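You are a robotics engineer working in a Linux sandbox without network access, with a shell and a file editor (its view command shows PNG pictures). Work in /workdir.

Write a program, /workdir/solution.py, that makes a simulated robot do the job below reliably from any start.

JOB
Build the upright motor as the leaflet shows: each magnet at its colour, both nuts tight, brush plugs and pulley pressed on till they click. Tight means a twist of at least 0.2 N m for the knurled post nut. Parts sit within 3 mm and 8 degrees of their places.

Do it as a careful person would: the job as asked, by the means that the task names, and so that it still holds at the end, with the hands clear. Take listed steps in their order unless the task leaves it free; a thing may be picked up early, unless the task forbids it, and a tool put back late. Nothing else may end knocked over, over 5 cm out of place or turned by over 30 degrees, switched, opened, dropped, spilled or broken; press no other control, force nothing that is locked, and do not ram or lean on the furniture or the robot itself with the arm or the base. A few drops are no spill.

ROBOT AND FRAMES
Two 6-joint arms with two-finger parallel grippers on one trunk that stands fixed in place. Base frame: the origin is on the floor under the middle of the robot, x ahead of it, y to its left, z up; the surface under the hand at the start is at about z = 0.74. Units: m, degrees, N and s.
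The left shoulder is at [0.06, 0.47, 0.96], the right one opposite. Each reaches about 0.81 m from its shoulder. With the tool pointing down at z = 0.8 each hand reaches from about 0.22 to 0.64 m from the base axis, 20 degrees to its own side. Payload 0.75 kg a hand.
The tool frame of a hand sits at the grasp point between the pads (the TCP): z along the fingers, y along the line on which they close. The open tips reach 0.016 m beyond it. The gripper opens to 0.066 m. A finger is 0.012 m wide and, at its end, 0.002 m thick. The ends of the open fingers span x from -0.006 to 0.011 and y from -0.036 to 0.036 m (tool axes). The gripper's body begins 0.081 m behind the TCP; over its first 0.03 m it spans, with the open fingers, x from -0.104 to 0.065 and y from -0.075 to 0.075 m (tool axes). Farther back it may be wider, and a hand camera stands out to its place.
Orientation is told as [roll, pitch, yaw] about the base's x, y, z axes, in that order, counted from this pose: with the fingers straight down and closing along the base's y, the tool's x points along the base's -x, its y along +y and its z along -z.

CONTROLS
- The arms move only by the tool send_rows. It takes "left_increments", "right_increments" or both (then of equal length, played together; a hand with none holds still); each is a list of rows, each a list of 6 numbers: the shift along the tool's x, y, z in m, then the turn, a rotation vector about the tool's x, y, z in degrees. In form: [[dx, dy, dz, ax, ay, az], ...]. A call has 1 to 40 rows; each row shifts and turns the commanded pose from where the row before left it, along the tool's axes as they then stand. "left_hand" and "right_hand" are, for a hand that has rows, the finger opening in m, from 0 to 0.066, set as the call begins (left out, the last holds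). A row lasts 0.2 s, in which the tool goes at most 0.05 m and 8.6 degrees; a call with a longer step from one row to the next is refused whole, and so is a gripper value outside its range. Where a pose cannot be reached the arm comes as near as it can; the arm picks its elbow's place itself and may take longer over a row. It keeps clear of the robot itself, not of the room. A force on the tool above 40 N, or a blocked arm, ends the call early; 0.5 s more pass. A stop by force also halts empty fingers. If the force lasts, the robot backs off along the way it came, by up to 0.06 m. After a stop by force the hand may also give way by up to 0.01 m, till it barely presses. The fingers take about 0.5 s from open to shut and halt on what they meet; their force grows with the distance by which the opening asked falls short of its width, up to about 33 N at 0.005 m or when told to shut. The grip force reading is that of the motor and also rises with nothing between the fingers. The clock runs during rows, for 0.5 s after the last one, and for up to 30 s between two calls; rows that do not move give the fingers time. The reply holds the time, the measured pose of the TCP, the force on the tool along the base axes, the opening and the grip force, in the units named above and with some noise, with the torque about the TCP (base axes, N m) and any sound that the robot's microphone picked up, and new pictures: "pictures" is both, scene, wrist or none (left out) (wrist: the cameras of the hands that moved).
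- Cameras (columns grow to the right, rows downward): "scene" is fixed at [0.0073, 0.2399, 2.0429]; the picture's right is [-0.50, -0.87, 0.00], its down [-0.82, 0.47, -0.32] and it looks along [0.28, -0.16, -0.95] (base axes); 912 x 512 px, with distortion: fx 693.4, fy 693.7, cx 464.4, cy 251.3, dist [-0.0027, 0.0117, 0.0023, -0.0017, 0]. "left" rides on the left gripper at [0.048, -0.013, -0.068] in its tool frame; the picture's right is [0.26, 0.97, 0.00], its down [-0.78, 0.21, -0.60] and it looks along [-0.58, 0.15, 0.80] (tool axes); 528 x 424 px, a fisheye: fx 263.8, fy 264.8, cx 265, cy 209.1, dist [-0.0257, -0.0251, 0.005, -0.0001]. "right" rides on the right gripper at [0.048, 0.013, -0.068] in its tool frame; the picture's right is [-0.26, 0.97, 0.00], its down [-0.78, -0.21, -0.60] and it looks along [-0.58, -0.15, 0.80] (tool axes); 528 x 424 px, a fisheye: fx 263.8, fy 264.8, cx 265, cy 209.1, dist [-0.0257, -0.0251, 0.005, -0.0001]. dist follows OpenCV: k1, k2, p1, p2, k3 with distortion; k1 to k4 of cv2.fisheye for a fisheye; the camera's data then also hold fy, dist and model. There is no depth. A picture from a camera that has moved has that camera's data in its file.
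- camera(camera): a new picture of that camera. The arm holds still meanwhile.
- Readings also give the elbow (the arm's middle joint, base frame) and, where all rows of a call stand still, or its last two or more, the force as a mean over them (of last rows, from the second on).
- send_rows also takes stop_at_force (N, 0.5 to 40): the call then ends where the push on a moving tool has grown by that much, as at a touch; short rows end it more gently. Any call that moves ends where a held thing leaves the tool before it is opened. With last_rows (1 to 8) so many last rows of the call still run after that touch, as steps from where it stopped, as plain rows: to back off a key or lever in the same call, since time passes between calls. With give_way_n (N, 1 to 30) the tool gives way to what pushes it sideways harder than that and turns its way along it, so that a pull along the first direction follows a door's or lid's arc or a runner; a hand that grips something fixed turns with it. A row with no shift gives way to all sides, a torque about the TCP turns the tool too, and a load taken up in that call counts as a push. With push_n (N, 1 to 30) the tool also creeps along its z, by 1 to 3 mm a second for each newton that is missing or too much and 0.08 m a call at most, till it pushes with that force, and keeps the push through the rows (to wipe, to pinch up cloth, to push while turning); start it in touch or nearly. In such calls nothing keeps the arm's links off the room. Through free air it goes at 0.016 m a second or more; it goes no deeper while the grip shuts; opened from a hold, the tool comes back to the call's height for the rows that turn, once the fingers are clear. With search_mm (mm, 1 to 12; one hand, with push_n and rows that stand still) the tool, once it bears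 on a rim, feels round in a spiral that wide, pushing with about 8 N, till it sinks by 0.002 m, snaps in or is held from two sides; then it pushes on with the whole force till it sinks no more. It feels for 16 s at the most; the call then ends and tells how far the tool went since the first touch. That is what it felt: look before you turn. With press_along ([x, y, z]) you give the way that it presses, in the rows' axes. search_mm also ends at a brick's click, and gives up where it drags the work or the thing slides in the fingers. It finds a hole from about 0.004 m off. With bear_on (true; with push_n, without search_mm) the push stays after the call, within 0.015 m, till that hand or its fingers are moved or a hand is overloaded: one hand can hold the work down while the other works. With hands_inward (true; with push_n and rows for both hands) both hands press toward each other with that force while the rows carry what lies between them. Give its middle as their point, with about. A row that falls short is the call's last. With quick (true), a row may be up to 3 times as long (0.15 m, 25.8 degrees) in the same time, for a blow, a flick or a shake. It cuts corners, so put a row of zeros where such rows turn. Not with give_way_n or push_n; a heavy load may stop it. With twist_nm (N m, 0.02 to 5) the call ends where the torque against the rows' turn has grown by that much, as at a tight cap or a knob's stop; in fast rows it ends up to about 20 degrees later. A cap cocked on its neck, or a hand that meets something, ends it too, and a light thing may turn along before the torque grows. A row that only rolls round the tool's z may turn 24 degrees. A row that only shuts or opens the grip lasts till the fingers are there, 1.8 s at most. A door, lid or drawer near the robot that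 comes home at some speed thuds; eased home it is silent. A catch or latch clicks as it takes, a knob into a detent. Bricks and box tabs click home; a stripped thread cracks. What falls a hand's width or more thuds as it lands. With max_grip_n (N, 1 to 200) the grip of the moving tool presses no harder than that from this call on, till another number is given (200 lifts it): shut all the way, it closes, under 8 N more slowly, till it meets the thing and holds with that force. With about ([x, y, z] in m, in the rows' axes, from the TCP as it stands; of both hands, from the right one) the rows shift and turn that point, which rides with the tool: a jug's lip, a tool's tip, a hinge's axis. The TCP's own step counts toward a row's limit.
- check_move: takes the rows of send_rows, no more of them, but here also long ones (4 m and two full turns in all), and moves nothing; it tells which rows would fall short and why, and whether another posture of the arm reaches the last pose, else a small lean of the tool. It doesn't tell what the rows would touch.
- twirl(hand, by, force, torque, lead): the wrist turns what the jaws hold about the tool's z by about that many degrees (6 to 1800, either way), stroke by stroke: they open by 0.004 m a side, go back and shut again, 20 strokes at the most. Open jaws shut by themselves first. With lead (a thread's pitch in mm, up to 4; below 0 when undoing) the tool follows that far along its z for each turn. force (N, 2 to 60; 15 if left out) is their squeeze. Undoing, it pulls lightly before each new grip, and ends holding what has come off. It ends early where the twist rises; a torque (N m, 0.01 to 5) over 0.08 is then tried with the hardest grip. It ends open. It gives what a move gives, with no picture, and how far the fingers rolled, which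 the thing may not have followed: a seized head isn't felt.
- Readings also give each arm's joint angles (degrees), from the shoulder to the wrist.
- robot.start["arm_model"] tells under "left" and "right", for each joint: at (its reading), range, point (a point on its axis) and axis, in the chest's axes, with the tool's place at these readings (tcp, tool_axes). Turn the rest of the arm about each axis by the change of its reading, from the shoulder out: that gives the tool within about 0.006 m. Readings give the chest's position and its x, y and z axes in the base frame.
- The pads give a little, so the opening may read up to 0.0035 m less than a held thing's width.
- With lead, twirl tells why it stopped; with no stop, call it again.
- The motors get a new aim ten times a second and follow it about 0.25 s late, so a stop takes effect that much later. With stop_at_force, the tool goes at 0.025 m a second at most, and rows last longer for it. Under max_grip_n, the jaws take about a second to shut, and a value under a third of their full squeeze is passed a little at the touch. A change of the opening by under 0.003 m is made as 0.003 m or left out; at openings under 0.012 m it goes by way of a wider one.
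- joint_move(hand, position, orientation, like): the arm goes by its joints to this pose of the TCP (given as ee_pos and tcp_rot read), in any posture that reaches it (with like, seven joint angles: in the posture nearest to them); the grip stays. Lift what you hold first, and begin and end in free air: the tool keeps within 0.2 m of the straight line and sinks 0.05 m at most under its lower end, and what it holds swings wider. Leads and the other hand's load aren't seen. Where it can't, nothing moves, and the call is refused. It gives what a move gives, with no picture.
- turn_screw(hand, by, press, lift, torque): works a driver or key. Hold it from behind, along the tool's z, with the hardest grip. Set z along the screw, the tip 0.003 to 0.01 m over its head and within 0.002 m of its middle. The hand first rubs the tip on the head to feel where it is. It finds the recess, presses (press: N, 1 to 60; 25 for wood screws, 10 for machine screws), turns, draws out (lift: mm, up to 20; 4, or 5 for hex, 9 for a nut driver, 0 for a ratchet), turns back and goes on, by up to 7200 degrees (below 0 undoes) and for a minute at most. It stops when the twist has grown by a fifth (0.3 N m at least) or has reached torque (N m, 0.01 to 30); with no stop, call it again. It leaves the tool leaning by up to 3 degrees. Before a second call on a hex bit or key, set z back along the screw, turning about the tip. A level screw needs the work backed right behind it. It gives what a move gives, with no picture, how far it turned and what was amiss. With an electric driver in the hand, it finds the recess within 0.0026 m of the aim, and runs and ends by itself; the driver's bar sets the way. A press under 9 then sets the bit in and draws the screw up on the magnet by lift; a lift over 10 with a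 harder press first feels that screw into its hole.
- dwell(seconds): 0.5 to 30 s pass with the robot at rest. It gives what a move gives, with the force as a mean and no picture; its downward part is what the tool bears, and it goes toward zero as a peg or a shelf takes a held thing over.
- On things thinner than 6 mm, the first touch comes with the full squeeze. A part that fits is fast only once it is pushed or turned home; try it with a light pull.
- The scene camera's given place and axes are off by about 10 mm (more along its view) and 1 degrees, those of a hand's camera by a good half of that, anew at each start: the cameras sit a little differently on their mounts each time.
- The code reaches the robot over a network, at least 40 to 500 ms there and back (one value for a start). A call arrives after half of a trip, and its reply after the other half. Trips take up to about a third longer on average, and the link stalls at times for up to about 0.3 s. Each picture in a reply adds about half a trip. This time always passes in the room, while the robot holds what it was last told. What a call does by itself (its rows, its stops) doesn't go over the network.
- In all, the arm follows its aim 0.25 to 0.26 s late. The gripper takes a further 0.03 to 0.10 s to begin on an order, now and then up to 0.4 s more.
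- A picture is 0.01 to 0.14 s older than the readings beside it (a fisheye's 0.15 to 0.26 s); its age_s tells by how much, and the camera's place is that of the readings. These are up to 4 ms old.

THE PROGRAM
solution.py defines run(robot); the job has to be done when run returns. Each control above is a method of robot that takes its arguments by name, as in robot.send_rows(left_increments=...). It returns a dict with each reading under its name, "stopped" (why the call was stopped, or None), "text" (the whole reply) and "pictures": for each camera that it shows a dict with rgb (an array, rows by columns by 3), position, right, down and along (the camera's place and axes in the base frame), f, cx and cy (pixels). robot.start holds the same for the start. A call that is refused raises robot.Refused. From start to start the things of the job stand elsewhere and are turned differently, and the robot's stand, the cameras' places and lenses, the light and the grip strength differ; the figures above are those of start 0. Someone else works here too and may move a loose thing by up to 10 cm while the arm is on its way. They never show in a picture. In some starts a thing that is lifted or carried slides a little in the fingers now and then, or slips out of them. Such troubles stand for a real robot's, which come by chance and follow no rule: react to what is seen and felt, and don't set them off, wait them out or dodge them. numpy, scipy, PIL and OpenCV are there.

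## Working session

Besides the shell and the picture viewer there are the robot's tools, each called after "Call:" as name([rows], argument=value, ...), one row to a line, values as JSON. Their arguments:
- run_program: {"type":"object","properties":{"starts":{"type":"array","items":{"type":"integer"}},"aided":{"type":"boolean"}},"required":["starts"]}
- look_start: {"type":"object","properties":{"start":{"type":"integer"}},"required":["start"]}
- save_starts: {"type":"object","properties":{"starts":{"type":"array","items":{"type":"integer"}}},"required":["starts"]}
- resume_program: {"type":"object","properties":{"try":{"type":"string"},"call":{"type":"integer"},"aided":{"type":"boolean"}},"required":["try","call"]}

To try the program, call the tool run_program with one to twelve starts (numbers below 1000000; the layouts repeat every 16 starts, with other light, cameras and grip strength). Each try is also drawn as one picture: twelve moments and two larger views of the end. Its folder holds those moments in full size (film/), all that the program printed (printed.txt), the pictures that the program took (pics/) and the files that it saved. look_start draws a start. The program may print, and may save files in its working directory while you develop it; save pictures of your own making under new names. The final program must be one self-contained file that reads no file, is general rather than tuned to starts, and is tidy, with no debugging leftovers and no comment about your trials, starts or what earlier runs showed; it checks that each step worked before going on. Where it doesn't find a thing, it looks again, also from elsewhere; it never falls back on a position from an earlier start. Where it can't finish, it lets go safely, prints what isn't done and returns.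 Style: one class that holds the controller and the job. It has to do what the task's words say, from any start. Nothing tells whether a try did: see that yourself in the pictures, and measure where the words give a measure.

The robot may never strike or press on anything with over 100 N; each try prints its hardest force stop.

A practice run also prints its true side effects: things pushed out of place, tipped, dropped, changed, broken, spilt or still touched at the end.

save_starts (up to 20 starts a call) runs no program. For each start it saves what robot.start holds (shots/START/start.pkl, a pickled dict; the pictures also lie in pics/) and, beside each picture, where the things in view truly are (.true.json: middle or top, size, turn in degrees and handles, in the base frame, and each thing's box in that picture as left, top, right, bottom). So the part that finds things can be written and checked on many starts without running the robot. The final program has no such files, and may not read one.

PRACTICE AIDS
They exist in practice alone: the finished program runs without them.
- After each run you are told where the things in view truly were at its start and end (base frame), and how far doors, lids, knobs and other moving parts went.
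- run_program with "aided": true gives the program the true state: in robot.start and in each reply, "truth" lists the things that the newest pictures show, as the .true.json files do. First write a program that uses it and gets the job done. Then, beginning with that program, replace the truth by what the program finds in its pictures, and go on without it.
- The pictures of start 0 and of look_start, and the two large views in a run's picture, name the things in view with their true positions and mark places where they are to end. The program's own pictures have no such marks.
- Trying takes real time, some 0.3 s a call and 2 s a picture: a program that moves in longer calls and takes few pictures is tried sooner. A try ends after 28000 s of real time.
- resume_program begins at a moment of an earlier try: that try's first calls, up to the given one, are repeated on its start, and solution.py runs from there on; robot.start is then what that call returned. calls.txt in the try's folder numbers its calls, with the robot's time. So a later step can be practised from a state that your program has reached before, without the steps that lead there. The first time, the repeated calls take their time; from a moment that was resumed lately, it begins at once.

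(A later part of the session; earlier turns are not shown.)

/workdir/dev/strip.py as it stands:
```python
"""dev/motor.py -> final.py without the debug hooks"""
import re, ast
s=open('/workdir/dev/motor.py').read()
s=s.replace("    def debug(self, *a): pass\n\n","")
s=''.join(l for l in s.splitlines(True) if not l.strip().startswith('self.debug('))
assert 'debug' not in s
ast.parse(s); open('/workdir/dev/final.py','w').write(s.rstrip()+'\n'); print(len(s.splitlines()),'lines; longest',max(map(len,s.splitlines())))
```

```bash
cd /workdir && cp solution.py dev/wrapper_copy.py && diff dev/wrapper.py dev/wrapper_copy.py && cat dev/wrapper.py && ./build && ./py dev/strip.py && cat src/f_seeing.py
```

```text
import sys, traceback
sys.path.insert(0, '/workdir/dev')
from rig import Logged, instrument
import motor


def run(robot):
    R = Logged(robot)
    try:
        b = motor.MotorBuilder(R)
        instrument(b, R)
        b.build()
        print('time', R.log[-1]['r']['time_s'], 'calls', len(R.log))
    except Exception:
        traceback.print_exc(file=sys.stdout)
    finally:
        R.save()
1783 lines; longest 145
    # ---------------------------------------------------------- finding things

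    def debug(self, *a): pass

    def note_sighting(self, view, found):
        """Adds a fit of the motor if it is sound, then solves for the foot's place and for both arms' joint offsets."""
        self.sightings.pop((view.hand, *view.angles), None)
        if found.support < 0.7 - 0.08 * self.parts['ring'].fitted or found.seen < 60:
            return False
        self.sightings[(view.hand, *view.angles)] = invert(view.camera) @ found.pose, min(found.seen / 250, 1)

        def unpack(x):
            return shift(*x[:3]) @ turn('z', x[3]), {'left': x[4:10], 'right': x[10:]}

        def errors(x):
            foot, offsets = unpack(x)
            terms = [(x[2] - TABLE_HEIGHT) / 1.5, x[4:10] / JOINT_OFFSET_SPREAD, x[10:] / JOINT_OFFSET_SPREAD]
            for (hand, *q), (seen, weight) in self.sightings.items():
                arm = self.arms[hand]
                error = to_six(invert(foot) @ forward(arm.shoulder, q + offsets[hand]) @ arm.mount @ seen)
                terms.append(weight * error / [0.5, 0.5, 0.5, 0.25, 0.25, 0.2])
            return np.hstack(terms)

        start = np.r_[found.pose[:3, 3], heading(found.pose[:2, 0]), self.arms['left'].offsets, self.arms['right'].offsets]
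        foot, offsets = unpack(least_squares(errors, start, loss='soft_l1', f_scale=2).x)
        self.move_motor(foot)
        self.table = foot[2, 3]
        for hand in HANDS:
            self.arms[hand].offsets = offsets[hand]
        return True

    def move_motor(self, foot):
        for part in self.parts.values():
            if part.fitted:
                part.pose = foot @ invert(self.foot) @ part.pose
        self.foot = foot

    def find_foot(self, hand):
        middle = np.array([430, 0]) if self.foot is None else self.foot[:2, 3]
        body, others = self.motor()
        riders = [(rider, invert(self.foot) @ pose) for rider, pose in others if self.on_motor(pose)]
        for offset in ((0, 0), (0, 130), (0, -130), (-100, 0), (100, 0)):
            view = self.look_at(hand, middle + offset, 290)
            found = spot_motor(view, body, self.table, riders)
            if self.foot is not None:
                found = max(found, fit_motor(view, body, self.foot, 8, others), key=lambda fitted: fitted.support)
            self.debug('spot', None, FOOT, found, hand)
            if self.note_sighting(view, found):
                return view
        raise RuntimeError('the motor foot is nowhere to be seen')

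    def sight_motor(self, view, doubt):
        body, others = self.motor()
        found = fit_motor(self.situate(view), body, self.foot, doubt, others)
        self.debug('calibrate', None, FOOT, found, to_six(invert(self.foot) @ found.pose))
        return self.note_sighting(view, found)

    def survey(self, hand):
        """Pictures of this arm's side of the table. Those that show the foot tell how far the joints lie from their readings."""
        round_foot = [((0, 0), 235, 0, 35, 50), ((0, 0), 235, 0, 35, -50), ((0, 0), 240, -20, 45, 0), ((0, 0), 240, 20, 25, 0)]
        veer = (0, 25, -25)[self.surveys % 3]
        round_table = [((x, HANDS[hand] * y), 250, 0, 17 + x // 20, veer)
                       for x, y in ((140, 60), (-140, 30), (-150, 130), (-140, 230), (0, 230), (140, 220))]
        views = [self.find_foot(hand)]
        for offset, *stance in round_foot + round_table:
            views.append(self.look_at(hand, self.foot[:2, 3] + offset, *stance))
            if not self.sight_motor(views[-1], 8) and len(views) < 6:
                self.sight_motor(views[-1], 18)
        if sum(self.sight_motor(view, 6) for view in views) < 5:
            raise RuntimeError('the motor foot is not seen in one place from all sides')
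        return views

    def get_bearings(self):
        """Calibrates both arms and finds all loose parts."""
        loose = [part for part in self.parts.values() if not part.fitted]
        for part in loose:
            part.pose = part.last_seen = None
        self.oriented, self.sightings = False, {}
        views = self.survey('right') + self.survey('left')
        self.spot_parts([self.situate(view) for view in views], loose, self.foot[:2, 3] + [15, 15], (230, 315))
        self.oriented, self.surveys = True, self.surveys + 1
        if self.area is None:
            places = [pose[:2, 3] for _, pose in self.scenery()]
            self.area = Delaunay(np.vstack([places, self.foot[:2, 3] + lattice((100, 150), (100, 150))]))

    def spot_parts(self, views, parts, middle, span):
        """Finds loose parts within a span round a place: the large ones first, and each standing or lying as usual first."""
        corner, size = middle - span, (2 * np.array(span) / CELL).astype(int)
        plan_at, guesses = cache(lambda height: edge_plan(views, corner, size, self.table + height)), {}
        for usual, part in product((True, False), sorted(parts, key=lambda part: -len(part.kind.skin))):
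            kind, others = part.kind, self.scenery(part)
            rests = [rest for rest in kind.rests if usual == (is_lying(rest) == is_lying(kind.rests[0]))]
            rests += [shift(z=kind.sunk)] * bool(usual and kind.sunk)
            if not rests or not usual and guesses[part.name].merit > CERTAIN:
                continue
            free = np.ones(size, np.float32)
            for body, pose in others:
                if body is not BLOCK.body:
                    cells = ((apply(pose, skin_of(body))[:, :2] - corner) / CELL).astype(np.int32)
                    cv2.fillConvexPoly(free, cv2.convexHull(cells[:, ::-1].copy()), 0)
            poses = [shift(*corner, self.table) @ pose for rest in rests for pose in likely_places(plan_at, free, kind, rest)]
            if not usual:
                place = [*apply(guesses[part.name].pose, kind.middle)[:2], self.table]
                poses += [pose for rest in rests for pose in ways_to_rest(views, kind, rest, place, others)]
            rated = [examine(views, kind, pose, others) for pose in poses]
            found = guesses[part.name] = max(rated if usual else [*rated, guesses[part.name]], key=lambda guess: guess.merit)
            self.debug('spotted', None, None, found, (part.name, found.merit, apply(invert(self.foot) @ found.pose, kind.middle), tilt(found.pose)))
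            part.pose = found.pose if found.merit > LIKELY and not self.on_motor(found.pose) else None

    def spot_on_motor(self, part):
        """Looks for a part that may have dropped onto the motor, or even into its seat; if in doubt, on the table too."""
        views = [self.look_at(hand, self.foot[:2, 3], 225, *stance) for hand in HANDS for stance in ((-20, 40), (20, 20))]
        for view in views:
            self.refit_motor(view)
        kind, others, back = part.kind, self.scenery(), invert(self.foot)
        poses = [shift(z=z) @ self.foot @ part.seat for z in (0, 5, 10)]
        poses += ways_to_perch(views, kind, [(body, pose) for body, pose in others if self.on_motor(pose)])
        found = max((examine(views, kind, pose, others, perched=True) for pose in poses), key=lambda guess: guess.merit)
        self.debug('perched', views[1], kind.body, found, (part.name, found.merit, apply(invert(self.foot) @ found.pose, kind.middle), tilt(found.pose)))
        if found.merit < CERTAIN:
            self.get_bearings()
        if found.merit > LIKELY and part.pose is None:
            part.pose = self.foot @ back @ found.pose
            part.fitted = any(lines_up(kind, part.seat, pose) and pose[2, 3] < part.seat[2, 3] + kind.proud + 2.6
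                              for pose in equivalents(kind, [back @ found.pose])[0])

    def lose(self, part, near, how):
        part.pose, part.last_seen, part.fitted = None, near, False
        raise RuntimeError(f'the {part.name} {how}')

    def find(self, part):
        """Makes sure that the foot and this part are known, and looks for what has gone astray."""
        for lost in self.parts.values():
            if self.oriented and lost.last_seen is not None:
                hand, near, lost.last_seen = self.nearer_hand(lost.last_seen), lost.last_seen[:2, 3], None
                views = [self.look_at(hand, near + offset, 225, slant=20)
                         for offset in ((50, 60), (50, -60), (-60, -60), (-60, 60))]
                self.spot_parts(views, [lost], near, (150, 150))
        if part.pose is None and self.oriented:
            self.spot_on_motor(part)
        if not self.oriented:
            self.get_bearings()
        if part.pose is None:
            raise RuntimeError(f'the {part.name} is nowhere to be seen')

    # ---------------------------------------------------------- measuring from near by

    def refit_loose(self, part, view, doubt):
        """Fits a loose part that lies within so many mm of where it was last seen."""
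        others, middle = self.scenery(part), shift(*apply(part.pose, part.kind.middle))
        yaws = (0,) if turns_freely(part.kind, part.pose) else range(-9, 10, 3)
        poses = [middle @ turn('z', yaw) @ invert(middle) @ part.pose for yaw in yaws]
        poses = search(view, part.kind.body, poses, lattice((doubt, doubt, 0), (doubt / 10, doubt / 10, 1)), 1.2, others)
        return fit_resting([view], part.kind, poses[:3], others, 1.0)

    def confirm(self, part, view, doubt):
        """Measures a loose part anew. Seen from low down, a small shift is rather put down to the table's height."""
        found = self.refit_loose(part, view, doubt)
        self.debug('rest', view, part.kind.body, found, (part.name, to_six(invert(part.pose) @ found.pose)))
        if found.support < 0.55:
            self.lose(part, part.pose, 'is not where it was')
        before, now = (apply(pose, part.kind.middle) for pose in (part.pose, found.pose))
        sight = now - view.camera[:3, 3]
        trust = sight / np.square([doubt / 4, doubt / 4, 0.7])
        part.pose = shift(*sight * (trust @ (before - now)) / (trust @ sight)) @ found.pose

    def confirm_neighbours(self, part, view):
        """Checks that the loose things in plain sight round a part have not been moved."""
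        for other in self.parts.values():
            if other is not part and other.pose is not None and not other.fitted:
                skin = apply(other.pose, other.kind.skin)
                if length(skin.mean(0) - view.camera[:3, 3]) < 260 and in_sight(view, skin, self.scenery(other)).mean() > 0.8:
                    found = self.refit_loose(other, view, 6)
                    self.debug('neighbour', None, None, found, other.name)
                    if found.support < 0.35:
                        self.lose(other, other.pose, 'is not where it was')

    def fit_held(self, hand, view, loosened):
        """Fits the part between the fingers, in which it only turns when it has been loosened.

        The picture tells little of its distance, so that is kept unless the part has slid up or down.
        """
        part, expected, others = self.arms[hand].held, self.carried(hand), self.scenery()
        body, pivot = part.kind.body, self.tool(hand) @ shift(*FINGERTIP) @ turn('y', heading(SIGHT[::-2]))
        angles, play = (range(-18, 19, 3), 2) if loosened else ((0,), 0.05)

        def change(found):
            return to_six(invert(pivot) @ found.pose @ invert(expected) @ pivot)

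        def merit(found):
            return found.seen * (found.support - 0.3 - length(change(found) * [1, 2, 1, 0.5, 0.5, 0.5]) / 90)

        poses = [pivot @ turn('y', angle) @ invert(pivot) @ expected for angle in angles]
        poses = search(view, body, poses, lattice((5, 2, 8), (0.5, 0.5, 1)) @ pivot[:3, :3].T, 1.0, others)
        found = max((fit([view], body, pose, [1.5, 0.5, 1.5, play + 0.3, play, play + 0.5], others, frame=pivot)
                     for pose in (expected, *poses[:5])), key=merit)
        moved, up = change(found)[:3] - [0, 0, part.illusion], pivot[2, :3]
        trust = up / np.square([0.4, 2, max(0.8, 42 / np.ptp(part.kind.skin[:, 0]))])
        slide, noise = trust @ moved / (trust @ up), max(2.2, 3.5 / np.sqrt(trust @ up))
        slide *= slide < -noise or loosened and slide > noise
        if found.seen:
            ray = visible_edges(view, body, found.pose, others)[0].mean(0) - view.camera[:3, 3]
            found.pose = shift(*ray * (slide * up[2] - change(found)[2]) / (ray @ pivot[:3, 2])) @ found.pose
        found.illusion = np.clip(part.illusion + 0.5 * (moved[2] - slide * up[2]), -2, 2)
        self.debug('held', view, body, found, (change(found), 'loose', moved, 'slide', slide, loosened))
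        return found

    def refit_held(self, hand, view):
        """Measures how the part sits between the fingers, and tells whether it could be made out."""
        part = self.arms[hand].held
        found = self.fit_held(hand, view, part.struck)
        if found.support < 0.65 and not part.struck:
            turned = self.fit_held(hand, view, True)
            found = turned if turned.support > found.support + 0.12 else found
        if found.support > 0.45:
            part.grip, part.illusion = invert(found.pose) @ self.tool(hand), found.illusion
        view.obstacles.append((part.kind.body, self.carried(hand)))
        return found.support > 0.45

    def refit_motor(self, view):
        """Measures the foot anew, and takes the fitted parts along with it."""
        body, others = self.motor()
        level = shift(*self.foot[:2, 3], self.table) @ turn('z', heading(self.foot[:2, 0]))
        for doubt, yaws in ((4, (0,)), (12, range(-4, 5, 2)), (24, range(-15, 16, 3))):
            shifts = lattice((doubt, doubt, 0), (doubt / 16, doubt / 16, 1))
            pose = search(view, body, [level @ turn('z', yaw) for yaw in yaws], shifts, 1.2, others)[0]
            found = fit([view], body, pose, [2, 2, 0.3, 0.05, 0.05, 1], others)
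            self.debug('foot', view if found.support < 0.7 else None, body, found, to_six(invert(self.foot) @ found.pose))
            if found.seen < 50:
                return
            if found.support > 0.6:
                self.move_motor(found.pose)
                return
        if found.support < 0.45 and found.seen > 100:
            self.oriented = False
            raise RuntimeError('the motor foot is not where it was')

    def refit_host(self, part, view):
        """Measures how a fitted part lies within its play."""
        seat, others = self.foot @ part.seat, self.scenery(part)
        play, lean = (0.2, 1) if part.kind is ARMATURE else (1, 0)
        poses = [seat @ from_six([0, 0, 0, *angles]) for angles in lattice((lean, lean, 0), (1, 1, 1))]
        poses = search(view, part.kind.body, poses, lattice((2 * play, 2 * play, 0), (0.4, 0.4, 1)), 1.0, others)
        spread = [play, play, 0.3, lean + 0.05, lean + 0.05, 1 if part.kind is BRIDGE else 0.01]
        found = best_fit([view], part.kind.body, [part.pose, *poses[:3]], spread, others, prior=seat)
        self.debug('host', view, part.kind.body, found, (part.name, to_six(invert(seat) @ found.pose)))
        if found.support > 0.6 and found.seen > 40 and tilt(found.pose) < 1.6:
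            part.pose = found.pose

    def gap_under(self, part, view):
        """Measures how far above its seat a part stands in the motor; infinite if it is not seen there."""
        self.refit_motor(view)
        seat, others = self.foot @ part.seat, self.scenery(part)
        poses = [search(view, part.kind.body, [shift(z=z) @ seat], lattice((2, 2, 1), (0.5, 0.5, 1)), 1.0, others)[0]
                 for z in (0, 3, 6, 9)]
        spread = [0.4, 0.4, 3, 2, 2, 0.01 if part.kind.spins is ALL_ROUND else 4]
        found = best_fit([view], part.kind.body, poses, spread, others, prior=seat)
        self.debug('placed', view, part.kind.body, found, to_six(invert(seat) @ found.pose))
        if found.support < 0.62 or found.seen < 20 or not lines_up(part.kind, seat, found.pose):
            return np.inf
        part.pose = found.pose
        return found.pose[2, 3] - seat[2, 3]

    def check_seated(self, hand, part, proud):
        """Checks from where the hand is, and if need be from elsewhere, that a part is down on its seat."""
        gap = self.gap_under(part, self.look(hand))
        for bearing in (-15, 20):
            if gap > proud + 2.6:
                gap = min(gap, self.gap_under(part, self.look_at(hand, self.foot[:2, 3], 215, bearing, 40)))
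        if gap == np.inf:
            self.lose(part, self.foot, 'is not on its seat')
        if gap > proud + 2.6:
            part.fitted = False
            raise RuntimeError(f'the {part.name} stands {gap:.0f} mm above its seat')
```

```bash
cd /workdir && ./py dev/fake.py 2 2>&1 | tail -5; cp dev/final.py solution.py && python3 -c "import ast;ast.parse(open('solution.py').read())" && head -20 solution.py
```

```text
The motor is built.
time 978.8000000000019 calls 411
calls 410 time 979 /tmp/tmp2fm8eef_
"""Builds the upright motor. Lengths are in mm and angles in degrees; poses are 4 x 4 matrices."""
from functools import cache
from itertools import product
from types import SimpleNamespace as Record

import cv2
import numpy as np
from scipy.optimize import least_squares
from scipy.spatial import ConvexHull, Delaunay, KDTree
from scipy.spatial.transform import Rotation

# ------------------------------------------------------------------ poses and arm kinematics

HANDS = {'left': 1, 'right': -1}
UPPER_ARM, ELBOW_BEND = np.hypot(300, 60), np.degrees(np.arctan2(60, 300))
FOREARM, WRIST_TO_TCP = 300.0, 199.7
POINTING_DOWN = np.diag([-1.0, 1, -1, 1])


def shift(x=0.0, y=0.0, z=0.0):
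```

Call:
run_program(starts=[200,201,202,203,204,205,206,207], aided=false)

```text
start 200: the program ran to its end; ended at 1682 s after 615 calls; force stops 0; side effects: none; picture: runs/046_start200/film.png
truly, at the start (base frame, m): steel yoke ring middle [0.409, 0.143, 0.756], turned -75.0 degrees; red magnet middle [0.318, 0.187, 0.759], turned 162.0 degrees; blue magnet middle [0.29, 0.12, 0.759], turned -140.0 degrees; copper armature middle [0.326, -0.274, 0.789], turned -118.0 degrees; white thrust collar middle [0.319, -0.211, 0.744], turned 79.0 degrees; brown bearing bridge middle [0.534, 0.1, 0.744], turned -73.0 degrees; knurled post nut middle [0.273, -0.207, 0.746], turned -55.0 degrees; knurled post nut middle [0.255, -0.136, 0.746], turned -110.0 degrees; black brush plug middle [0.46, 0.052, 0.746], turned 172.0 degrees; black brush plug middle [0.451, -0.183, 0.746], turned 53.0 degrees; yellow drive pulley middle [0.384, -0.23, 0.746], turned -81.0 degrees; motor foot middle [0.4, -0.04, 0.786], turned -90.0 degrees; blue mailer right inner wall middle [0.377, 0.286, 0.741], turned to 0.0 degrees (shut 90.0, open 0.0); drilled parts block middle [0.535, -0.14, 0.751], turned -90.0 degrees; blue mailer right wall top middle [0.377, 0.32, 0.741], turned to 0.0 degrees (shut 90.0, open 0.0); blue mailer right outer wall middle [0.377, 0.355, 0.741], turned to 0.0 degrees (shut 90.0, open 0.0)
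truly, at the end (base frame, m): steel yoke ring middle [0.399, -0.039, 0.77], turned -139.0 degrees; red magnet middle [0.4, -0.021, 0.776], turned 87.0 degrees; blue magnet middle [0.399, -0.058, 0.776], turned -90.0 degrees; copper armature middle [0.399, -0.039, 0.804], turned -75.0 degrees; brown bearing bridge middle [0.399, -0.04, 0.819], turned -89.0 degrees; knurled post nut middle [0.399, 0.006, 0.829], turned -136.0 degrees; knurled post nut middle [0.4, -0.086, 0.829], turned -128.0 degrees; black brush plug middle [0.399, -0.025, 0.822], turned -105.0 degrees; black brush plug middle [0.399, -0.054, 0.822], turned 62.0 degrees; yellow drive pulley middle [0.399, -0.039, 0.846], turned -50.0 degrees; blue mailer right front ear middle [0.285, 0.363, 0.741], turned to -0.0 degrees (shut 90.0, open 0.0); blue mailer front wall middle [0.284, 0.495, 0.741], turned to 0.0 degrees (shut 90.0, open 0.0); blue mailer right outer wall middle [0.377, 0.355, 0.741], turned to 0.0 degrees (shut 90.0, open 0.0); blue mailer middle [0.377, 0.495, 0.741], turned -90.0 degrees; blue mailer right wall top middle [0.377, 0.32, 0.741], turned to 0.0 degrees (shut 90.0, open 0.0); blue mailer right inner wall middle [0.377, 0.286, 0.741], turned to 0.0 degrees (shut 90.0, open 0.0)
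truly, parts that move: blue mailer right inner wall turns from 90 (shut) to 0 (open) degrees: 0 at the start, 0 to 0 on the way, 0 at the end; blue mailer right wall top turns from 90 (shut) to 0 (open) degrees: 0 at the start, 0 to 0 on the way, 0 at the end; blue mailer right outer wall turns from 90 (shut) to 0 (open) degrees: 0 at the start, 0 to 0 on the way, 0 at the end; blue mailer right front ear turns from 90 (shut) to 0 (open) degrees: -0 at the start, -0 to -0 on the way, -0 at the end; blue mailer front wall turns from 90 (shut) to 0 (open) degrees: 0 at the start, 0 to 0 on the way, 0 at the end; blue mailer right back ear turns from 90 (shut) to 0 (open) degrees: 0 at the start, 0 to 0 on the way, 0 at the end; blue mailer right lid wing turns from 90 (shut) to 0 (open) degrees: 0 at the start, 0 to 0 on the way, 0 at the end
bridge: the bridge is not where it was
The motor is built.

start 201: the program ran to its end; ended at 1451 s after 561 calls; force stops 0; side effects: none; picture: runs/046_start201/film.png
truly, at the start (base frame, m): steel yoke ring middle [0.413, 0.035, 0.756], turned -66.0 degrees; red magnet middle [0.321, 0.116, 0.759], turned 63.0 degrees; blue magnet middle [0.295, -0.019, 0.759], turned 26.0 degrees; copper armature middle [0.357, -0.229, 0.789], turned -50.0 degrees; white thrust collar middle [0.295, -0.169, 0.744], turned -121.0 degrees; brown bearing bridge middle [0.572, 0.007, 0.744], turned -50.0 degrees; knurled post nut middle [0.311, -0.116, 0.746], turned -106.0 degrees; knurled post nut middle [0.385, -0.298, 0.746], turned -3.0 degrees; black brush plug middle [0.478, -0.191, 0.746], turned -141.0 degrees; black brush plug middle [0.468, -0.315, 0.746], turned -63.0 degrees; yellow drive pulley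 middle [0.429, -0.247, 0.746], turned 14.0 degrees; motor foot middle [0.45, -0.09, 0.786], turned -90.0 degrees; blue mailer right inner wall middle [0.427, 0.236, 0.741], turned to 0.0 degrees (shut 90.0, open 0.0); blue mailer right wall top middle [0.427, 0.27, 0.741], turned to 0.0 degrees (shut 90.0, open 0.0); blue mailer right front ear middle [0.335, 0.313, 0.741], turned to -0.0 degrees (shut 90.0, open 0.0); blue mailer right outer wall middle [0.427, 0.305, 0.741], turned to 0.0 degrees (shut 90.0, open 0.0)
truly, at the end (base frame, m): steel yoke ring middle [0.448, -0.091, 0.77], turned -84.0 degrees; red magnet middle [0.449, -0.072, 0.776], turned 88.0 degrees; blue magnet middle [0.449, -0.108, 0.776], turned -89.0 degrees; copper armature middle [0.449, -0.09, 0.804], turned -23.0 degrees; brown bearing bridge middle [0.449, -0.09, 0.819], turned -90.0 degrees; knurled post nut middle [0.449, -0.044, 0.829], turned -150.0 degrees; knurled post nut middle [0.449, -0.136, 0.829], turned -1.0 degrees; black brush plug middle [0.449, -0.105, 0.822], turned 74.0 degrees; black brush plug middle [0.449, -0.076, 0.822], turned -94.0 degrees; yellow drive pulley middle [0.449, -0.09, 0.846], turned 28.0 degrees; blue mailer front wall middle [0.334, 0.445, 0.741], turned to 0.0 degrees (shut 90.0, open 0.0); blue mailer right front ear middle [0.335, 0.313, 0.741], turned to -0.0 degrees (shut 90.0, open 0.0); blue mailer middle [0.427, 0.445, 0.741], turned -90.0 degrees; blue mailer left front ear middle [0.335, 0.577, 0.741], turned to -0.0 degrees (shut 90.0, open 0.0); blue mailer right outer wall middle [0.427, 0.305, 0.741], turned to 0.0 degrees (shut 90.0, open 0.0); blue mailer right wall top middle [0.427, 0.27, 0.741], turned to 0.0 degrees (shut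 90.0, open 0.0)
truly, parts that move: blue mailer right inner wall turns from 90 (shut) to 0 (open) degrees: 0 at the start, 0 to 0 on the way, 0 at the end; blue mailer right wall top turns from 90 (shut) to 0 (open) degrees: 0 at the start, 0 to 0 on the way, 0 at the end; blue mailer right front ear turns from 90 (shut) to 0 (open) degrees: -0 at the start, -0 to -0 on the way, -0 at the end; blue mailer right outer wall turns from 90 (shut) to 0 (open) degrees: 0 at the start, 0 to 0 on the way, 0 at the end; blue mailer front wall turns from 90 (shut) to 0 (open) degrees: 0 at the start, 0 to 0 on the way, 0 at the end; blue mailer left front ear turns from 90 (shut) to 0 (open) degrees: -0 at the start, -0 to -0 on the way, -0 at the end; blue mailer right back ear turns from 90 (shut) to 0 (open) degrees: 0 at the start, 0 to 0 on the way, 0 at the end; blue mailer right lid wing turns from 90 (shut) to 0 (open) degrees: 0 at the start, 0 to 0 on the way, 0 at the end
The motor is built.

start 202: the program ran to its end; ended at 1441 s after 552 calls; force stops 0; side effects: none; picture: runs/046_start202/film.png
truly, at the start (base frame, m): steel yoke ring middle [0.546, 0.088, 0.756], turned 78.0 degrees; red magnet middle [0.361, 0.14, 0.759], turned 66.0 degrees; blue magnet middle [0.262, 0.144, 0.759], turned 158.0 degrees; copper armature middle [0.42, -0.129, 0.789], turned -120.0 degrees; white thrust collar middle [0.319, 0.019, 0.744], turned 106.0 degrees; brown bearing bridge middle [0.441, 0.197, 0.744], turned 168.0 degrees; knurled post nut middle [0.359, -0.154, 0.746], turned 122.0 degrees; knurled post nut middle [0.306, -0.105, 0.746], turned 169.0 degrees; black brush plug middle [0.572, -0.176, 0.746], turned -122.0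 degrees; black brush plug middle [0.476, -0.107, 0.746], turned -117.0 degrees; yellow drive pulley middle [0.484, -0.189, 0.746], turned 92.0 degrees; drilled parts block middle [0.535, -0.09, 0.751], turned -90.0 degrees; motor foot middle [0.4, 0.01, 0.786], turned -90.0 degrees; yellow panel plug middle [0.54, -0.552, 0.746], turned -90.0 degrees; blue mailer right inner wall middle [0.377, 0.336, 0.741], turned to 0.0 degrees (shut 90.0, open 0.0); leaflet middle [0.764, -0.017, 0.873], turned -85.0 degrees
truly, at the end (base frame, m): steel yoke ring middle [0.398, 0.013, 0.77], turned 65.0 degrees; red magnet middle [0.398, 0.031, 0.776], turned 88.0 degrees; blue magnet middle [0.398, -0.007, 0.776], turned -85.0 degrees; copper armature middle [0.398, 0.013, 0.804], turned -93.0 degrees; brown bearing bridge middle [0.397, 0.012, 0.819], turned 91.0 degrees; knurled post nut middle [0.396, 0.058, 0.829], turned -171.0 degrees; knurled post nut middle [0.398, -0.034, 0.829], turned 145.0 degrees; black brush plug middle [0.398, -0.002, 0.822], turned 70.0 degrees; black brush plug middle [0.397, 0.027, 0.822], turned -75.0 degrees; yellow drive pulley middle [0.398, 0.013, 0.846], turned 168.0 degrees; blue mailer right front ear middle [0.285, 0.413, 0.741], turned to -0.0 degrees (shut 90.0, open 0.0); blue mailer right outer wall middle [0.377, 0.405, 0.741], turned to 0.0 degrees (shut 90.0, open 0.0); blue mailer right wall top middle [0.377, 0.37, 0.741], turned to 0.0 degrees (shut 90.0, open 0.0); blue mailer right inner wall middle [0.377, 0.336, 0.741], turned to 0.0 degrees (shut 90.0, open 0.0); blue mailer front wall middle [0.284, 0.545, 0.741], turned to 0.0 degrees (shut 90.0, open 0.0); blue mailer middle [0.377, 0.545, 0.741], turned -90.0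 degrees
truly, parts that move: blue mailer right inner wall turns from 90 (shut) to 0 (open) degrees: 0 at the start, 0 to 0 on the way, 0 at the end; blue mailer right wall top turns from 90 (shut) to 0 (open) degrees: 0 at the start, 0 to 0 on the way, 0 at the end; blue mailer right front ear turns from 90 (shut) to 0 (open) degrees: -0 at the start, -0 to -0 on the way, -0 at the end; blue mailer right outer wall turns from 90 (shut) to 0 (open) degrees: 0 at the start, 0 to 0 on the way, 0 at the end; blue mailer front wall turns from 90 (shut) to 0 (open) degrees: 0 at the start, 0 to 0 on the way, 0 at the end; blue mailer right back ear turns from 90 (shut) to 0 (open) degrees: 0 at the start, 0 to 0 on the way, 0 at the end; blue mailer right lid wing turns from 90 (shut) to 0 (open) degrees: 0 at the start, 0 to 0 on the way, 0 at the end
The motor is built.

start 203: the program ran to its end; ended at 1700 s after 646 calls; force stops 0; side effects: none; picture: runs/046_start203/film.png
truly, at the start (base frame, m): steel yoke ring middle [0.603, 0.085, 0.756], turned 129.0 degrees; red magnet middle [0.378, 0.295, 0.759], turned -155.0 degrees; blue magnet middle [0.307, 0.132, 0.759], turned 86.0 degrees; copper armature middle [0.345, -0.036, 0.789], turned 137.0 degrees; white thrust collar middle [0.321, 0.205, 0.744], turned 12.0 degrees; brown bearing bridge middle [0.417, 0.231, 0.744], turned -164.0 degrees; knurled post nut middle [0.364, 0.121, 0.746], turned 50.0 degrees; knurled post nut middle [0.31, -0.127, 0.746], turned 152.0 degrees; black brush plug middle [0.488, -0.074, 0.746], turned -166.0 degrees; black brush plug middle [0.438, -0.15, 0.746], turned 13.0 degrees; yellow drive pulley middle [0.365, -0.04, 0.746], turned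 64.0 degrees; motor foot middle [0.45, 0.06, 0.786], turned -90.0 degrees; blue mailer right inner wall middle [0.427, 0.386, 0.741], turned to 0.0 degrees (shut 90.0, open 0.0); drilled parts block middle [0.585, -0.04, 0.751], turned -90.0 degrees; blue mailer right wall top middle [0.427, 0.42, 0.741], turned to 0.0 degrees (shut 90.0, open 0.0); blue mailer right outer wall middle [0.427, 0.455, 0.741], turned to 0.0 degrees (shut 90.0, open 0.0)
truly, at the end (base frame, m): steel yoke ring middle [0.445, 0.059, 0.77], turned 84.0 degrees; red magnet middle [0.445, 0.078, 0.776], turned 89.0 degrees; blue magnet middle [0.445, 0.04, 0.776], turned -90.0 degrees; copper armature middle [0.445, 0.059, 0.804], turned 104.0 degrees; brown bearing bridge middle [0.445, 0.058, 0.819], turned 86.0 degrees; knurled post nut middle [0.448, 0.105, 0.829], turned 54.0 degrees; knurled post nut middle [0.443, 0.013, 0.829], turned 154.0 degrees; black brush plug middle [0.446, 0.073, 0.822], turned -105.0 degrees; black brush plug middle [0.444, 0.044, 0.822], turned -88.0 degrees; yellow drive pulley middle [0.445, 0.059, 0.846], turned 16.0 degrees; blue mailer right front ear middle [0.335, 0.463, 0.741], turned to -0.0 degrees (shut 90.0, open 0.0); blue mailer right wall top middle [0.427, 0.42, 0.741], turned to 0.0 degrees (shut 90.0, open 0.0); blue mailer right inner wall middle [0.427, 0.386, 0.741], turned to 0.0 degrees (shut 90.0, open 0.0); blue mailer right outer wall middle [0.427, 0.455, 0.741], turned to 0.0 degrees (shut 90.0, open 0.0); blue mailer front wall middle [0.334, 0.595, 0.741], turned to 0.0 degrees (shut 90.0, open 0.0); blue mailer middle [0.427, 0.595, 0.741], turned -90.0 degrees
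truly, parts that move: blue mailer right inner wall turns from 90 (shut) to 0 (open) degrees: 0 at the start, 0 to 0 on the way, 0 at the end; blue mailer right wall top turns from 90 (shut) to 0 (open) degrees: 0 at the start, 0 to 0 on the way, 0 at the end; blue mailer right outer wall turns from 90 (shut) to 0 (open) degrees: 0 at the start, 0 to 0 on the way, 0 at the end; blue mailer right front ear turns from 90 (shut) to 0 (open) degrees: -0 at the start, -0 to -0 on the way, -0 at the end; blue mailer front wall turns from 90 (shut) to 0 (open) degrees: 0 at the start, 0 to 0 on the way, 0 at the end; blue mailer right back ear turns from 90 (shut) to 0 (open) degrees: 0 at the start, 0 to 0 on the way, 0 at the end; blue mailer right lid wing turns from 90 (shut) to 0 (open) degrees: 0 at the start, 0 to 0 on the way, 0 at the end
right plug: the right plug is not where it was
The motor is built.

start 204: the program ran to its end; ended at 1886 s after 618 calls; force stops 0; side effects: none; picture: runs/046_start204/film.png
truly, at the start (base frame, m): steel yoke ring middle [0.541, 0.241, 0.756], turned -108.0 degrees; red magnet middle [0.392, 0.115, 0.759], turned -14.0 degrees; blue magnet middle [0.312, -0.136, 0.759], turned -79.0 degrees; copper armature middle [0.478, 0.114, 0.789], turned -38.0 degrees; white thrust collar middle [0.29, -0.212, 0.744], turned 1.0 degrees; brown bearing bridge middle [0.577, 0.056, 0.744], turned -115.0 degrees; knurled post nut middle [0.489, -0.192, 0.746], turned 13.0 degrees; knurled post nut middle [0.347, -0.236, 0.746], turned -175.0 degrees; black brush plug middle [0.661, -0.253, 0.746], turned -118.0 degrees; black brush plug middle [0.54, -0.253, 0.746], turned -159.0 degrees; yellow drive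 pulley middle [0.464, -0.241, 0.746], turned -115.0 degrees; motor foot middle [0.45, -0.04, 0.786], turned -90.0 degrees; blue mailer right inner wall middle [0.427, 0.286, 0.741], turned to 0.0 degrees (shut 90.0, open 0.0); drilled parts block middle [0.585, -0.14, 0.751], turned -90.0 degrees; blue mailer right wall top middle [0.427, 0.32, 0.741], turned to 0.0 degrees (shut 90.0, open 0.0); blue mailer right front ear middle [0.335, 0.363, 0.741], turned to -0.0 degrees (shut 90.0, open 0.0)
truly, at the end (base frame, m): steel yoke ring middle [0.448, -0.039, 0.77], turned -153.0 degrees; red magnet middle [0.448, -0.02, 0.776], turned 91.0 degrees; blue magnet middle [0.448, -0.058, 0.776], turned -90.0 degrees; copper armature middle [0.448, -0.039, 0.804], turned -29.0 degrees; brown bearing bridge middle [0.448, -0.039, 0.819], turned -90.0 degrees; knurled post nut middle [0.449, -0.085, 0.829], turned 23.0 degrees; knurled post nut middle [0.449, 0.007, 0.829], turned 120.0 degrees; black brush plug middle [0.448, -0.053, 0.822], turned 64.0 degrees; black brush plug middle [0.448, -0.024, 0.822], turned -77.0 degrees; yellow drive pulley middle [0.448, -0.039, 0.846], turned -115.0 degrees; blue mailer right front ear middle [0.335, 0.363, 0.741], turned to -0.0 degrees (shut 90.0, open 0.0); blue mailer front wall middle [0.334, 0.495, 0.741], turned to 0.0 degrees (shut 90.0, open 0.0); blue mailer right outer wall middle [0.427, 0.355, 0.741], turned to 0.0 degrees (shut 90.0, open 0.0); blue mailer middle [0.427, 0.495, 0.741], turned -90.0 degrees; blue mailer right wall top middle [0.427, 0.32, 0.741], turned to 0.0 degrees (shut 90.0, open 0.0); blue mailer right inner wall middle [0.427, 0.286, 0.741], turned to 0.0 degrees (shut 90.0, open 0.0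)
truly, parts that move: blue mailer right inner wall turns from 90 (shut) to 0 (open) degrees: 0 at the start, 0 to 0 on the way, 0 at the end; blue mailer right wall top turns from 90 (shut) to 0 (open) degrees: 0 at the start, 0 to 0 on the way, 0 at the end; blue mailer right front ear turns from 90 (shut) to 0 (open) degrees: -0 at the start, -0 to -0 on the way, -0 at the end; blue mailer right outer wall turns from 90 (shut) to 0 (open) degrees: 0 at the start, 0 to 0 on the way, 0 at the end; blue mailer front wall turns from 90 (shut) to 0 (open) degrees: 0 at the start, 0 to 0 on the way, 0 at the end; blue mailer right back ear turns from 90 (shut) to 0 (open) degrees: 0 at the start, 0 to 0 on the way, 0 at the end; blue mailer right lid wing turns from 90 (shut) to 0 (open) degrees: 0 at the start, 0 to 0 on the way, 0 at the end
ring: the ring is not where it was
The motor is built.

start 205: the program ran to its end; ended at 1699 s after 638 calls; force stops 0; side effects: none; picture: runs/046_start205/film.png
truly, at the start (base frame, m): steel yoke ring middle [0.481, 0.305, 0.756], turned 70.0 degrees; red magnet middle [0.411, 0.301, 0.759], turned -25.0 degrees; blue magnet middle [0.383, 0.246, 0.759], turned 140.0 degrees; copper armature middle [0.442, 0.219, 0.789], turned 11.0 degrees; white thrust collar middle [0.434, 0.006, 0.744], turned -47.0 degrees; brown bearing bridge middle [0.636, 0.235, 0.744], turned -106.0 degrees; knurled post nut middle [0.408, 0.079, 0.746], turned -29.0 degrees; knurled post nut middle [0.426, -0.046, 0.746], turned -65.0 degrees; black brush plug middle [0.492, 0.002, 0.746], turned -137.0 degrees; black brush plug middle [0.662, -0.088, 0.746], turned -25.0 degrees; yellow drive pulley middle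 [0.506, -0.063, 0.746], turned -150.0 degrees; motor foot middle [0.5, 0.11, 0.786], turned -90.0 degrees; drilled parts block middle [0.635, 0.01, 0.751], turned -90.0 degrees; blue mailer right inner wall middle [0.477, 0.436, 0.741], turned to 0.0 degrees (shut 90.0, open 0.0); blue mailer right wall top middle [0.477, 0.47, 0.741], turned to 0.0 degrees (shut 90.0, open 0.0); blue mailer right front ear middle [0.385, 0.513, 0.741], turned to -0.0 degrees (shut 90.0, open 0.0)
truly, at the end (base frame, m): steel yoke ring middle [0.493, 0.106, 0.77], turned 21.0 degrees; red magnet middle [0.493, 0.126, 0.776], turned 90.0 degrees; blue magnet middle [0.491, 0.087, 0.776], turned -94.0 degrees; copper armature middle [0.493, 0.106, 0.804], turned -50.0 degrees; brown bearing bridge middle [0.493, 0.106, 0.819], turned -94.0 degrees; knurled post nut middle [0.49, 0.06, 0.829], turned -38.0 degrees; knurled post nut middle [0.496, 0.152, 0.829], turned -16.0 degrees; black brush plug middle [0.494, 0.12, 0.822], turned -44.0 degrees; yellow drive pulley middle [0.493, 0.106, 0.846], turned -170.0 degrees; blue mailer right inner wall middle [0.477, 0.436, 0.741], turned to 0.0 degrees (shut 90.0, open 0.0); blue mailer right wall top middle [0.477, 0.47, 0.741], turned to 0.0 degrees (shut 90.0, open 0.0); blue mailer right outer wall middle [0.477, 0.505, 0.741], turned to 0.0 degrees (shut 90.0, open 0.0); blue mailer right back ear middle [0.569, 0.513, 0.741], turned to 0.0 degrees (shut 90.0, open 0.0); yellow panel plug middle [0.64, -0.452, 0.746], turned -90.0 degrees; motor foot middle [0.493, 0.106, 0.786], turned -94.0 degrees
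truly, parts that move: blue mailer right inner wall turns from 90 (shut) to 0 (open) degrees: 0 at the start, 0 to 0 on the way, 0 at the end; blue mailer right wall top turns from 90 (shut) to 0 (open) degrees: 0 at the start, 0 to 0 on the way, 0 at the end; blue mailer right front ear turns from 90 (shut) to 0 (open) degrees: -0 at the start, -0 to -0 on the way, -0 at the end; blue mailer right outer wall turns from 90 (shut) to 0 (open) degrees: 0 at the start, 0 to 0 on the way, 0 at the end; blue mailer front wall turns from 90 (shut) to 0 (open) degrees: 0 at the start, 0 to 0 on the way, 0 at the end; blue mailer right back ear turns from 90 (shut) to 0 (open) degrees: 0 at the start, 0 to 0 on the way, 0 at the end; blue mailer right lid wing turns from 90 (shut) to 0 (open) degrees: 0 at the start, 0 to 0 on the way, 0 at the end
The motor is built.

start 206: the program ran to its end; ended at 1507 s after 513 calls; force stops 0; side effects: none; picture: runs/046_start206/film.png
truly, at the start (base frame, m): steel yoke ring middle [0.307, 0.088, 0.756], turned 74.0 degrees; red magnet middle [0.418, 0.125, 0.759], turned 68.0 degrees; blue magnet middle [0.382, 0.037, 0.759], turned -123.0 degrees; copper armature middle [0.526, -0.023, 0.789], turned -37.0 degrees; white thrust collar middle [0.335, -0.189, 0.744], turned 72.0 degrees; brown bearing bridge middle [0.553, 0.091, 0.744], turned 136.0 degrees; knurled post nut middle [0.251, -0.129, 0.746], turned 21.0 degrees; knurled post nut middle [0.31, -0.307, 0.746], turned -162.0 degrees; black brush plug middle [0.542, -0.154, 0.761], turned 87.0 degrees; black brush plug middle [0.479, -0.17, 0.746], turned 69.0 degrees; yellow drive pulley middle [0.398, -0.284, 0.746], turned -41.0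 degrees; motor foot middle [0.4, -0.09, 0.786], turned -90.0 degrees; blue mailer right inner wall middle [0.377, 0.236, 0.741], turned to 0.0 degrees (shut 90.0, open 0.0); drilled parts block middle [0.543, -0.14, 0.751], turned -93.0 degrees; blue mailer right wall top middle [0.377, 0.27, 0.741], turned to 0.0 degrees (shut 90.0, open 0.0); blue mailer right outer wall middle [0.377, 0.305, 0.741], turned to 0.0 degrees (shut 90.0, open 0.0)
truly, at the end (base frame, m): steel yoke ring middle [0.399, -0.091, 0.77], turned 72.0 degrees; red magnet middle [0.399, -0.072, 0.776], turned 87.0 degrees; blue magnet middle [0.399, -0.109, 0.776], turned -88.0 degrees; copper armature middle [0.399, -0.091, 0.804], turned 9.0 degrees; brown bearing bridge middle [0.399, -0.091, 0.819], turned 90.0 degrees; knurled post nut middle [0.399, -0.044, 0.829], turned 2.0 degrees; knurled post nut middle [0.399, -0.136, 0.829], turned -153.0 degrees; black brush plug middle [0.399, -0.105, 0.822], turned 151.0 degrees; black brush plug middle [0.399, -0.076, 0.822], turned -78.0 degrees; yellow drive pulley middle [0.399, -0.091, 0.846], turned -27.0 degrees; blue mailer front wall middle [0.284, 0.445, 0.741], turned to 0.0 degrees (shut 90.0, open 0.0); blue mailer middle [0.377, 0.445, 0.741], turned -90.0 degrees; blue mailer right front ear middle [0.285, 0.313, 0.741], turned to -0.0 degrees (shut 90.0, open 0.0); blue mailer right outer wall middle [0.377, 0.305, 0.741], turned to 0.0 degrees (shut 90.0, open 0.0); blue mailer left front ear middle [0.285, 0.578, 0.741], turned to -0.0 degrees (shut 90.0, open 0.0); blue mailer right wall top middle [0.377, 0.27, 0.741], turned to 0.0 degrees (shut 90.0, open 0.0)
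truly, parts that move: blue mailer right inner wall turns from 90 (shut) to 0 (open) degrees: 0 at the start, 0 to 0 on the way, 0 at the end; blue mailer right wall top turns from 90 (shut) to 0 (open) degrees: 0 at the start, 0 to 0 on the way, 0 at the end; blue mailer right outer wall turns from 90 (shut) to 0 (open) degrees: 0 at the start, 0 to 0 on the way, 0 at the end; blue mailer right front ear turns from 90 (shut) to 0 (open) degrees: -0 at the start, -0 to -0 on the way, -0 at the end; blue mailer front wall turns from 90 (shut) to 0 (open) degrees: 0 at the start, 0 to 0 on the way, 0 at the end; blue mailer left front ear turns from 90 (shut) to 0 (open) degrees: -0 at the start, -0 to -0 on the way, -0 at the end; blue mailer right back ear turns from 90 (shut) to 0 (open) degrees: 0 at the start, 0 to 0 on the way, 0 at the end; blue mailer right lid wing turns from 90 (shut) to 0 (open) degrees: 0 at the start, 0 to 0 on the way, 0 at the end
bridge: the bridge is not where it was
The motor is built.

start 207: the program ran to its end; ended at 925 s after 240 calls; force stops 0; side effects: none; picture: runs/046_start207/film.png
truly, at the start (base frame, m): steel yoke ring middle [0.464, 0.195, 0.756], turned -67.0 degrees; red magnet middle [0.441, 0.276, 0.759], turned 73.0 degrees; blue magnet middle [0.303, 0.107, 0.759], turned -97.0 degrees; copper armature middle [0.498, -0.129, 0.789], turned 131.0 degrees; white thrust collar middle [0.388, 0.289, 0.744], turned -5.0 degrees; brown bearing bridge middle [0.535, 0.179, 0.744], turned -89.0 degrees; knurled post nut middle [0.3, -0.019, 0.746], turned 62.0 degrees; knurled post nut middle [0.321, -0.11, 0.746], turned -96.0 degrees; black brush plug middle [0.571, 0.081, 0.746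], turned 94.0 degrees; black brush plug middle [0.521, -0.036, 0.746], turned -21.0 degrees; yellow drive pulley middle [0.448, -0.063, 0.746], turned -48.0 degrees; motor foot middle [0.45, 0.06, 0.786], turned -90.0 degrees; blue mailer right inner wall middle [0.427, 0.386, 0.741], turned to 0.0 degrees (shut 90.0, open 0.0); blue mailer right wall top middle [0.427, 0.42, 0.741], turned to 0.0 degrees (shut 90.0, open 0.0); blue mailer right outer wall middle [0.427, 0.455, 0.741], turned to 0.0 degrees (shut 90.0, open 0.0); blue mailer right front ear middle [0.335, 0.463, 0.741], turned to -0.0 degrees (shut 90.0, open 0.0)
truly, at the end (base frame, m): steel yoke ring middle [0.45, 0.06, 0.77], turned -103.0 degrees; red magnet middle [0.451, 0.059, 0.773], turned -28.0 degrees; blue magnet middle [0.303, 0.107, 0.759], turned -97.0 degrees; copper armature middle [0.498, -0.129, 0.789], turned 131.0 degrees; white thrust collar middle [0.388, 0.289, 0.744], turned -5.0 degrees; brown bearing bridge middle [0.535, 0.179, 0.744], turned -89.0 degrees; knurled post nut middle [0.3, -0.019, 0.746], turned 62.0 degrees; knurled post nut middle [0.321, -0.11, 0.746], turned -96.0 degrees; black brush plug middle [0.571, 0.081, 0.746], turned 94.0 degrees; black brush plug middle [0.521, -0.036, 0.746], turned -21.0 degrees; yellow drive pulley middle [0.448, -0.063, 0.746], turned -48.0 degrees; blue mailer right front ear middle [0.335, 0.463, 0.741], turned to -0.0 degrees (shut 90.0, open 0.0); blue mailer right wall top middle [0.427, 0.42, 0.741], turned to 0.0 degrees (shut 90.0, open 0.0); blue mailer right outer wall middle [0.427, 0.455, 0.741], turned to 0.0 degrees (shut 90.0, open 0.0); blue mailer right inner wall middle [0.427, 0.386, 0.741], turned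 to 0.0 degrees (shut 90.0, open 0.0); blue mailer front wall middle [0.334, 0.595, 0.741], turned to 0.0 degrees (shut 90.0, open 0.0)
truly, parts that move: blue mailer right inner wall turns from 90 (shut) to 0 (open) degrees: 0 at the start, 0 to 0 on the way, 0 at the end; blue mailer right wall top turns from 90 (shut) to 0 (open) degrees: 0 at the start, 0 to 0 on the way, 0 at the end; blue mailer right outer wall turns from 90 (shut) to 0 (open) degrees: 0 at the start, 0 to 0 on the way, 0 at the end; blue mailer right front ear turns from 90 (shut) to 0 (open) degrees: -0 at the start, -0 to -0 on the way, -0 at the end; blue mailer front wall turns from 90 (shut) to 0 (open) degrees: 0 at the start, 0 to 0 on the way, 0 at the end; blue mailer right back ear turns from 90 (shut) to 0 (open) degrees: 0 at the start, 0 to 0 on the way, 0 at the end; blue mailer right lid wing turns from 90 (shut) to 0 (open) degrees: 0 at the start, 0 to 0 on the way, 0 at the end
red magnet: the red magnet is not between the fingers any more
red magnet: no arm can take the red magnet to its place
red magnet: the red magnet is nowhere to be seen
red magnet: no arm can take the red magnet to its place
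red magnet: the red magnet is nowhere to be seen
red magnet: no arm can take the red magnet to its place
Not done: red magnet, blue magnet, armature, collar, bridge, left nut, right nut, left plug, right plug, pulley
```

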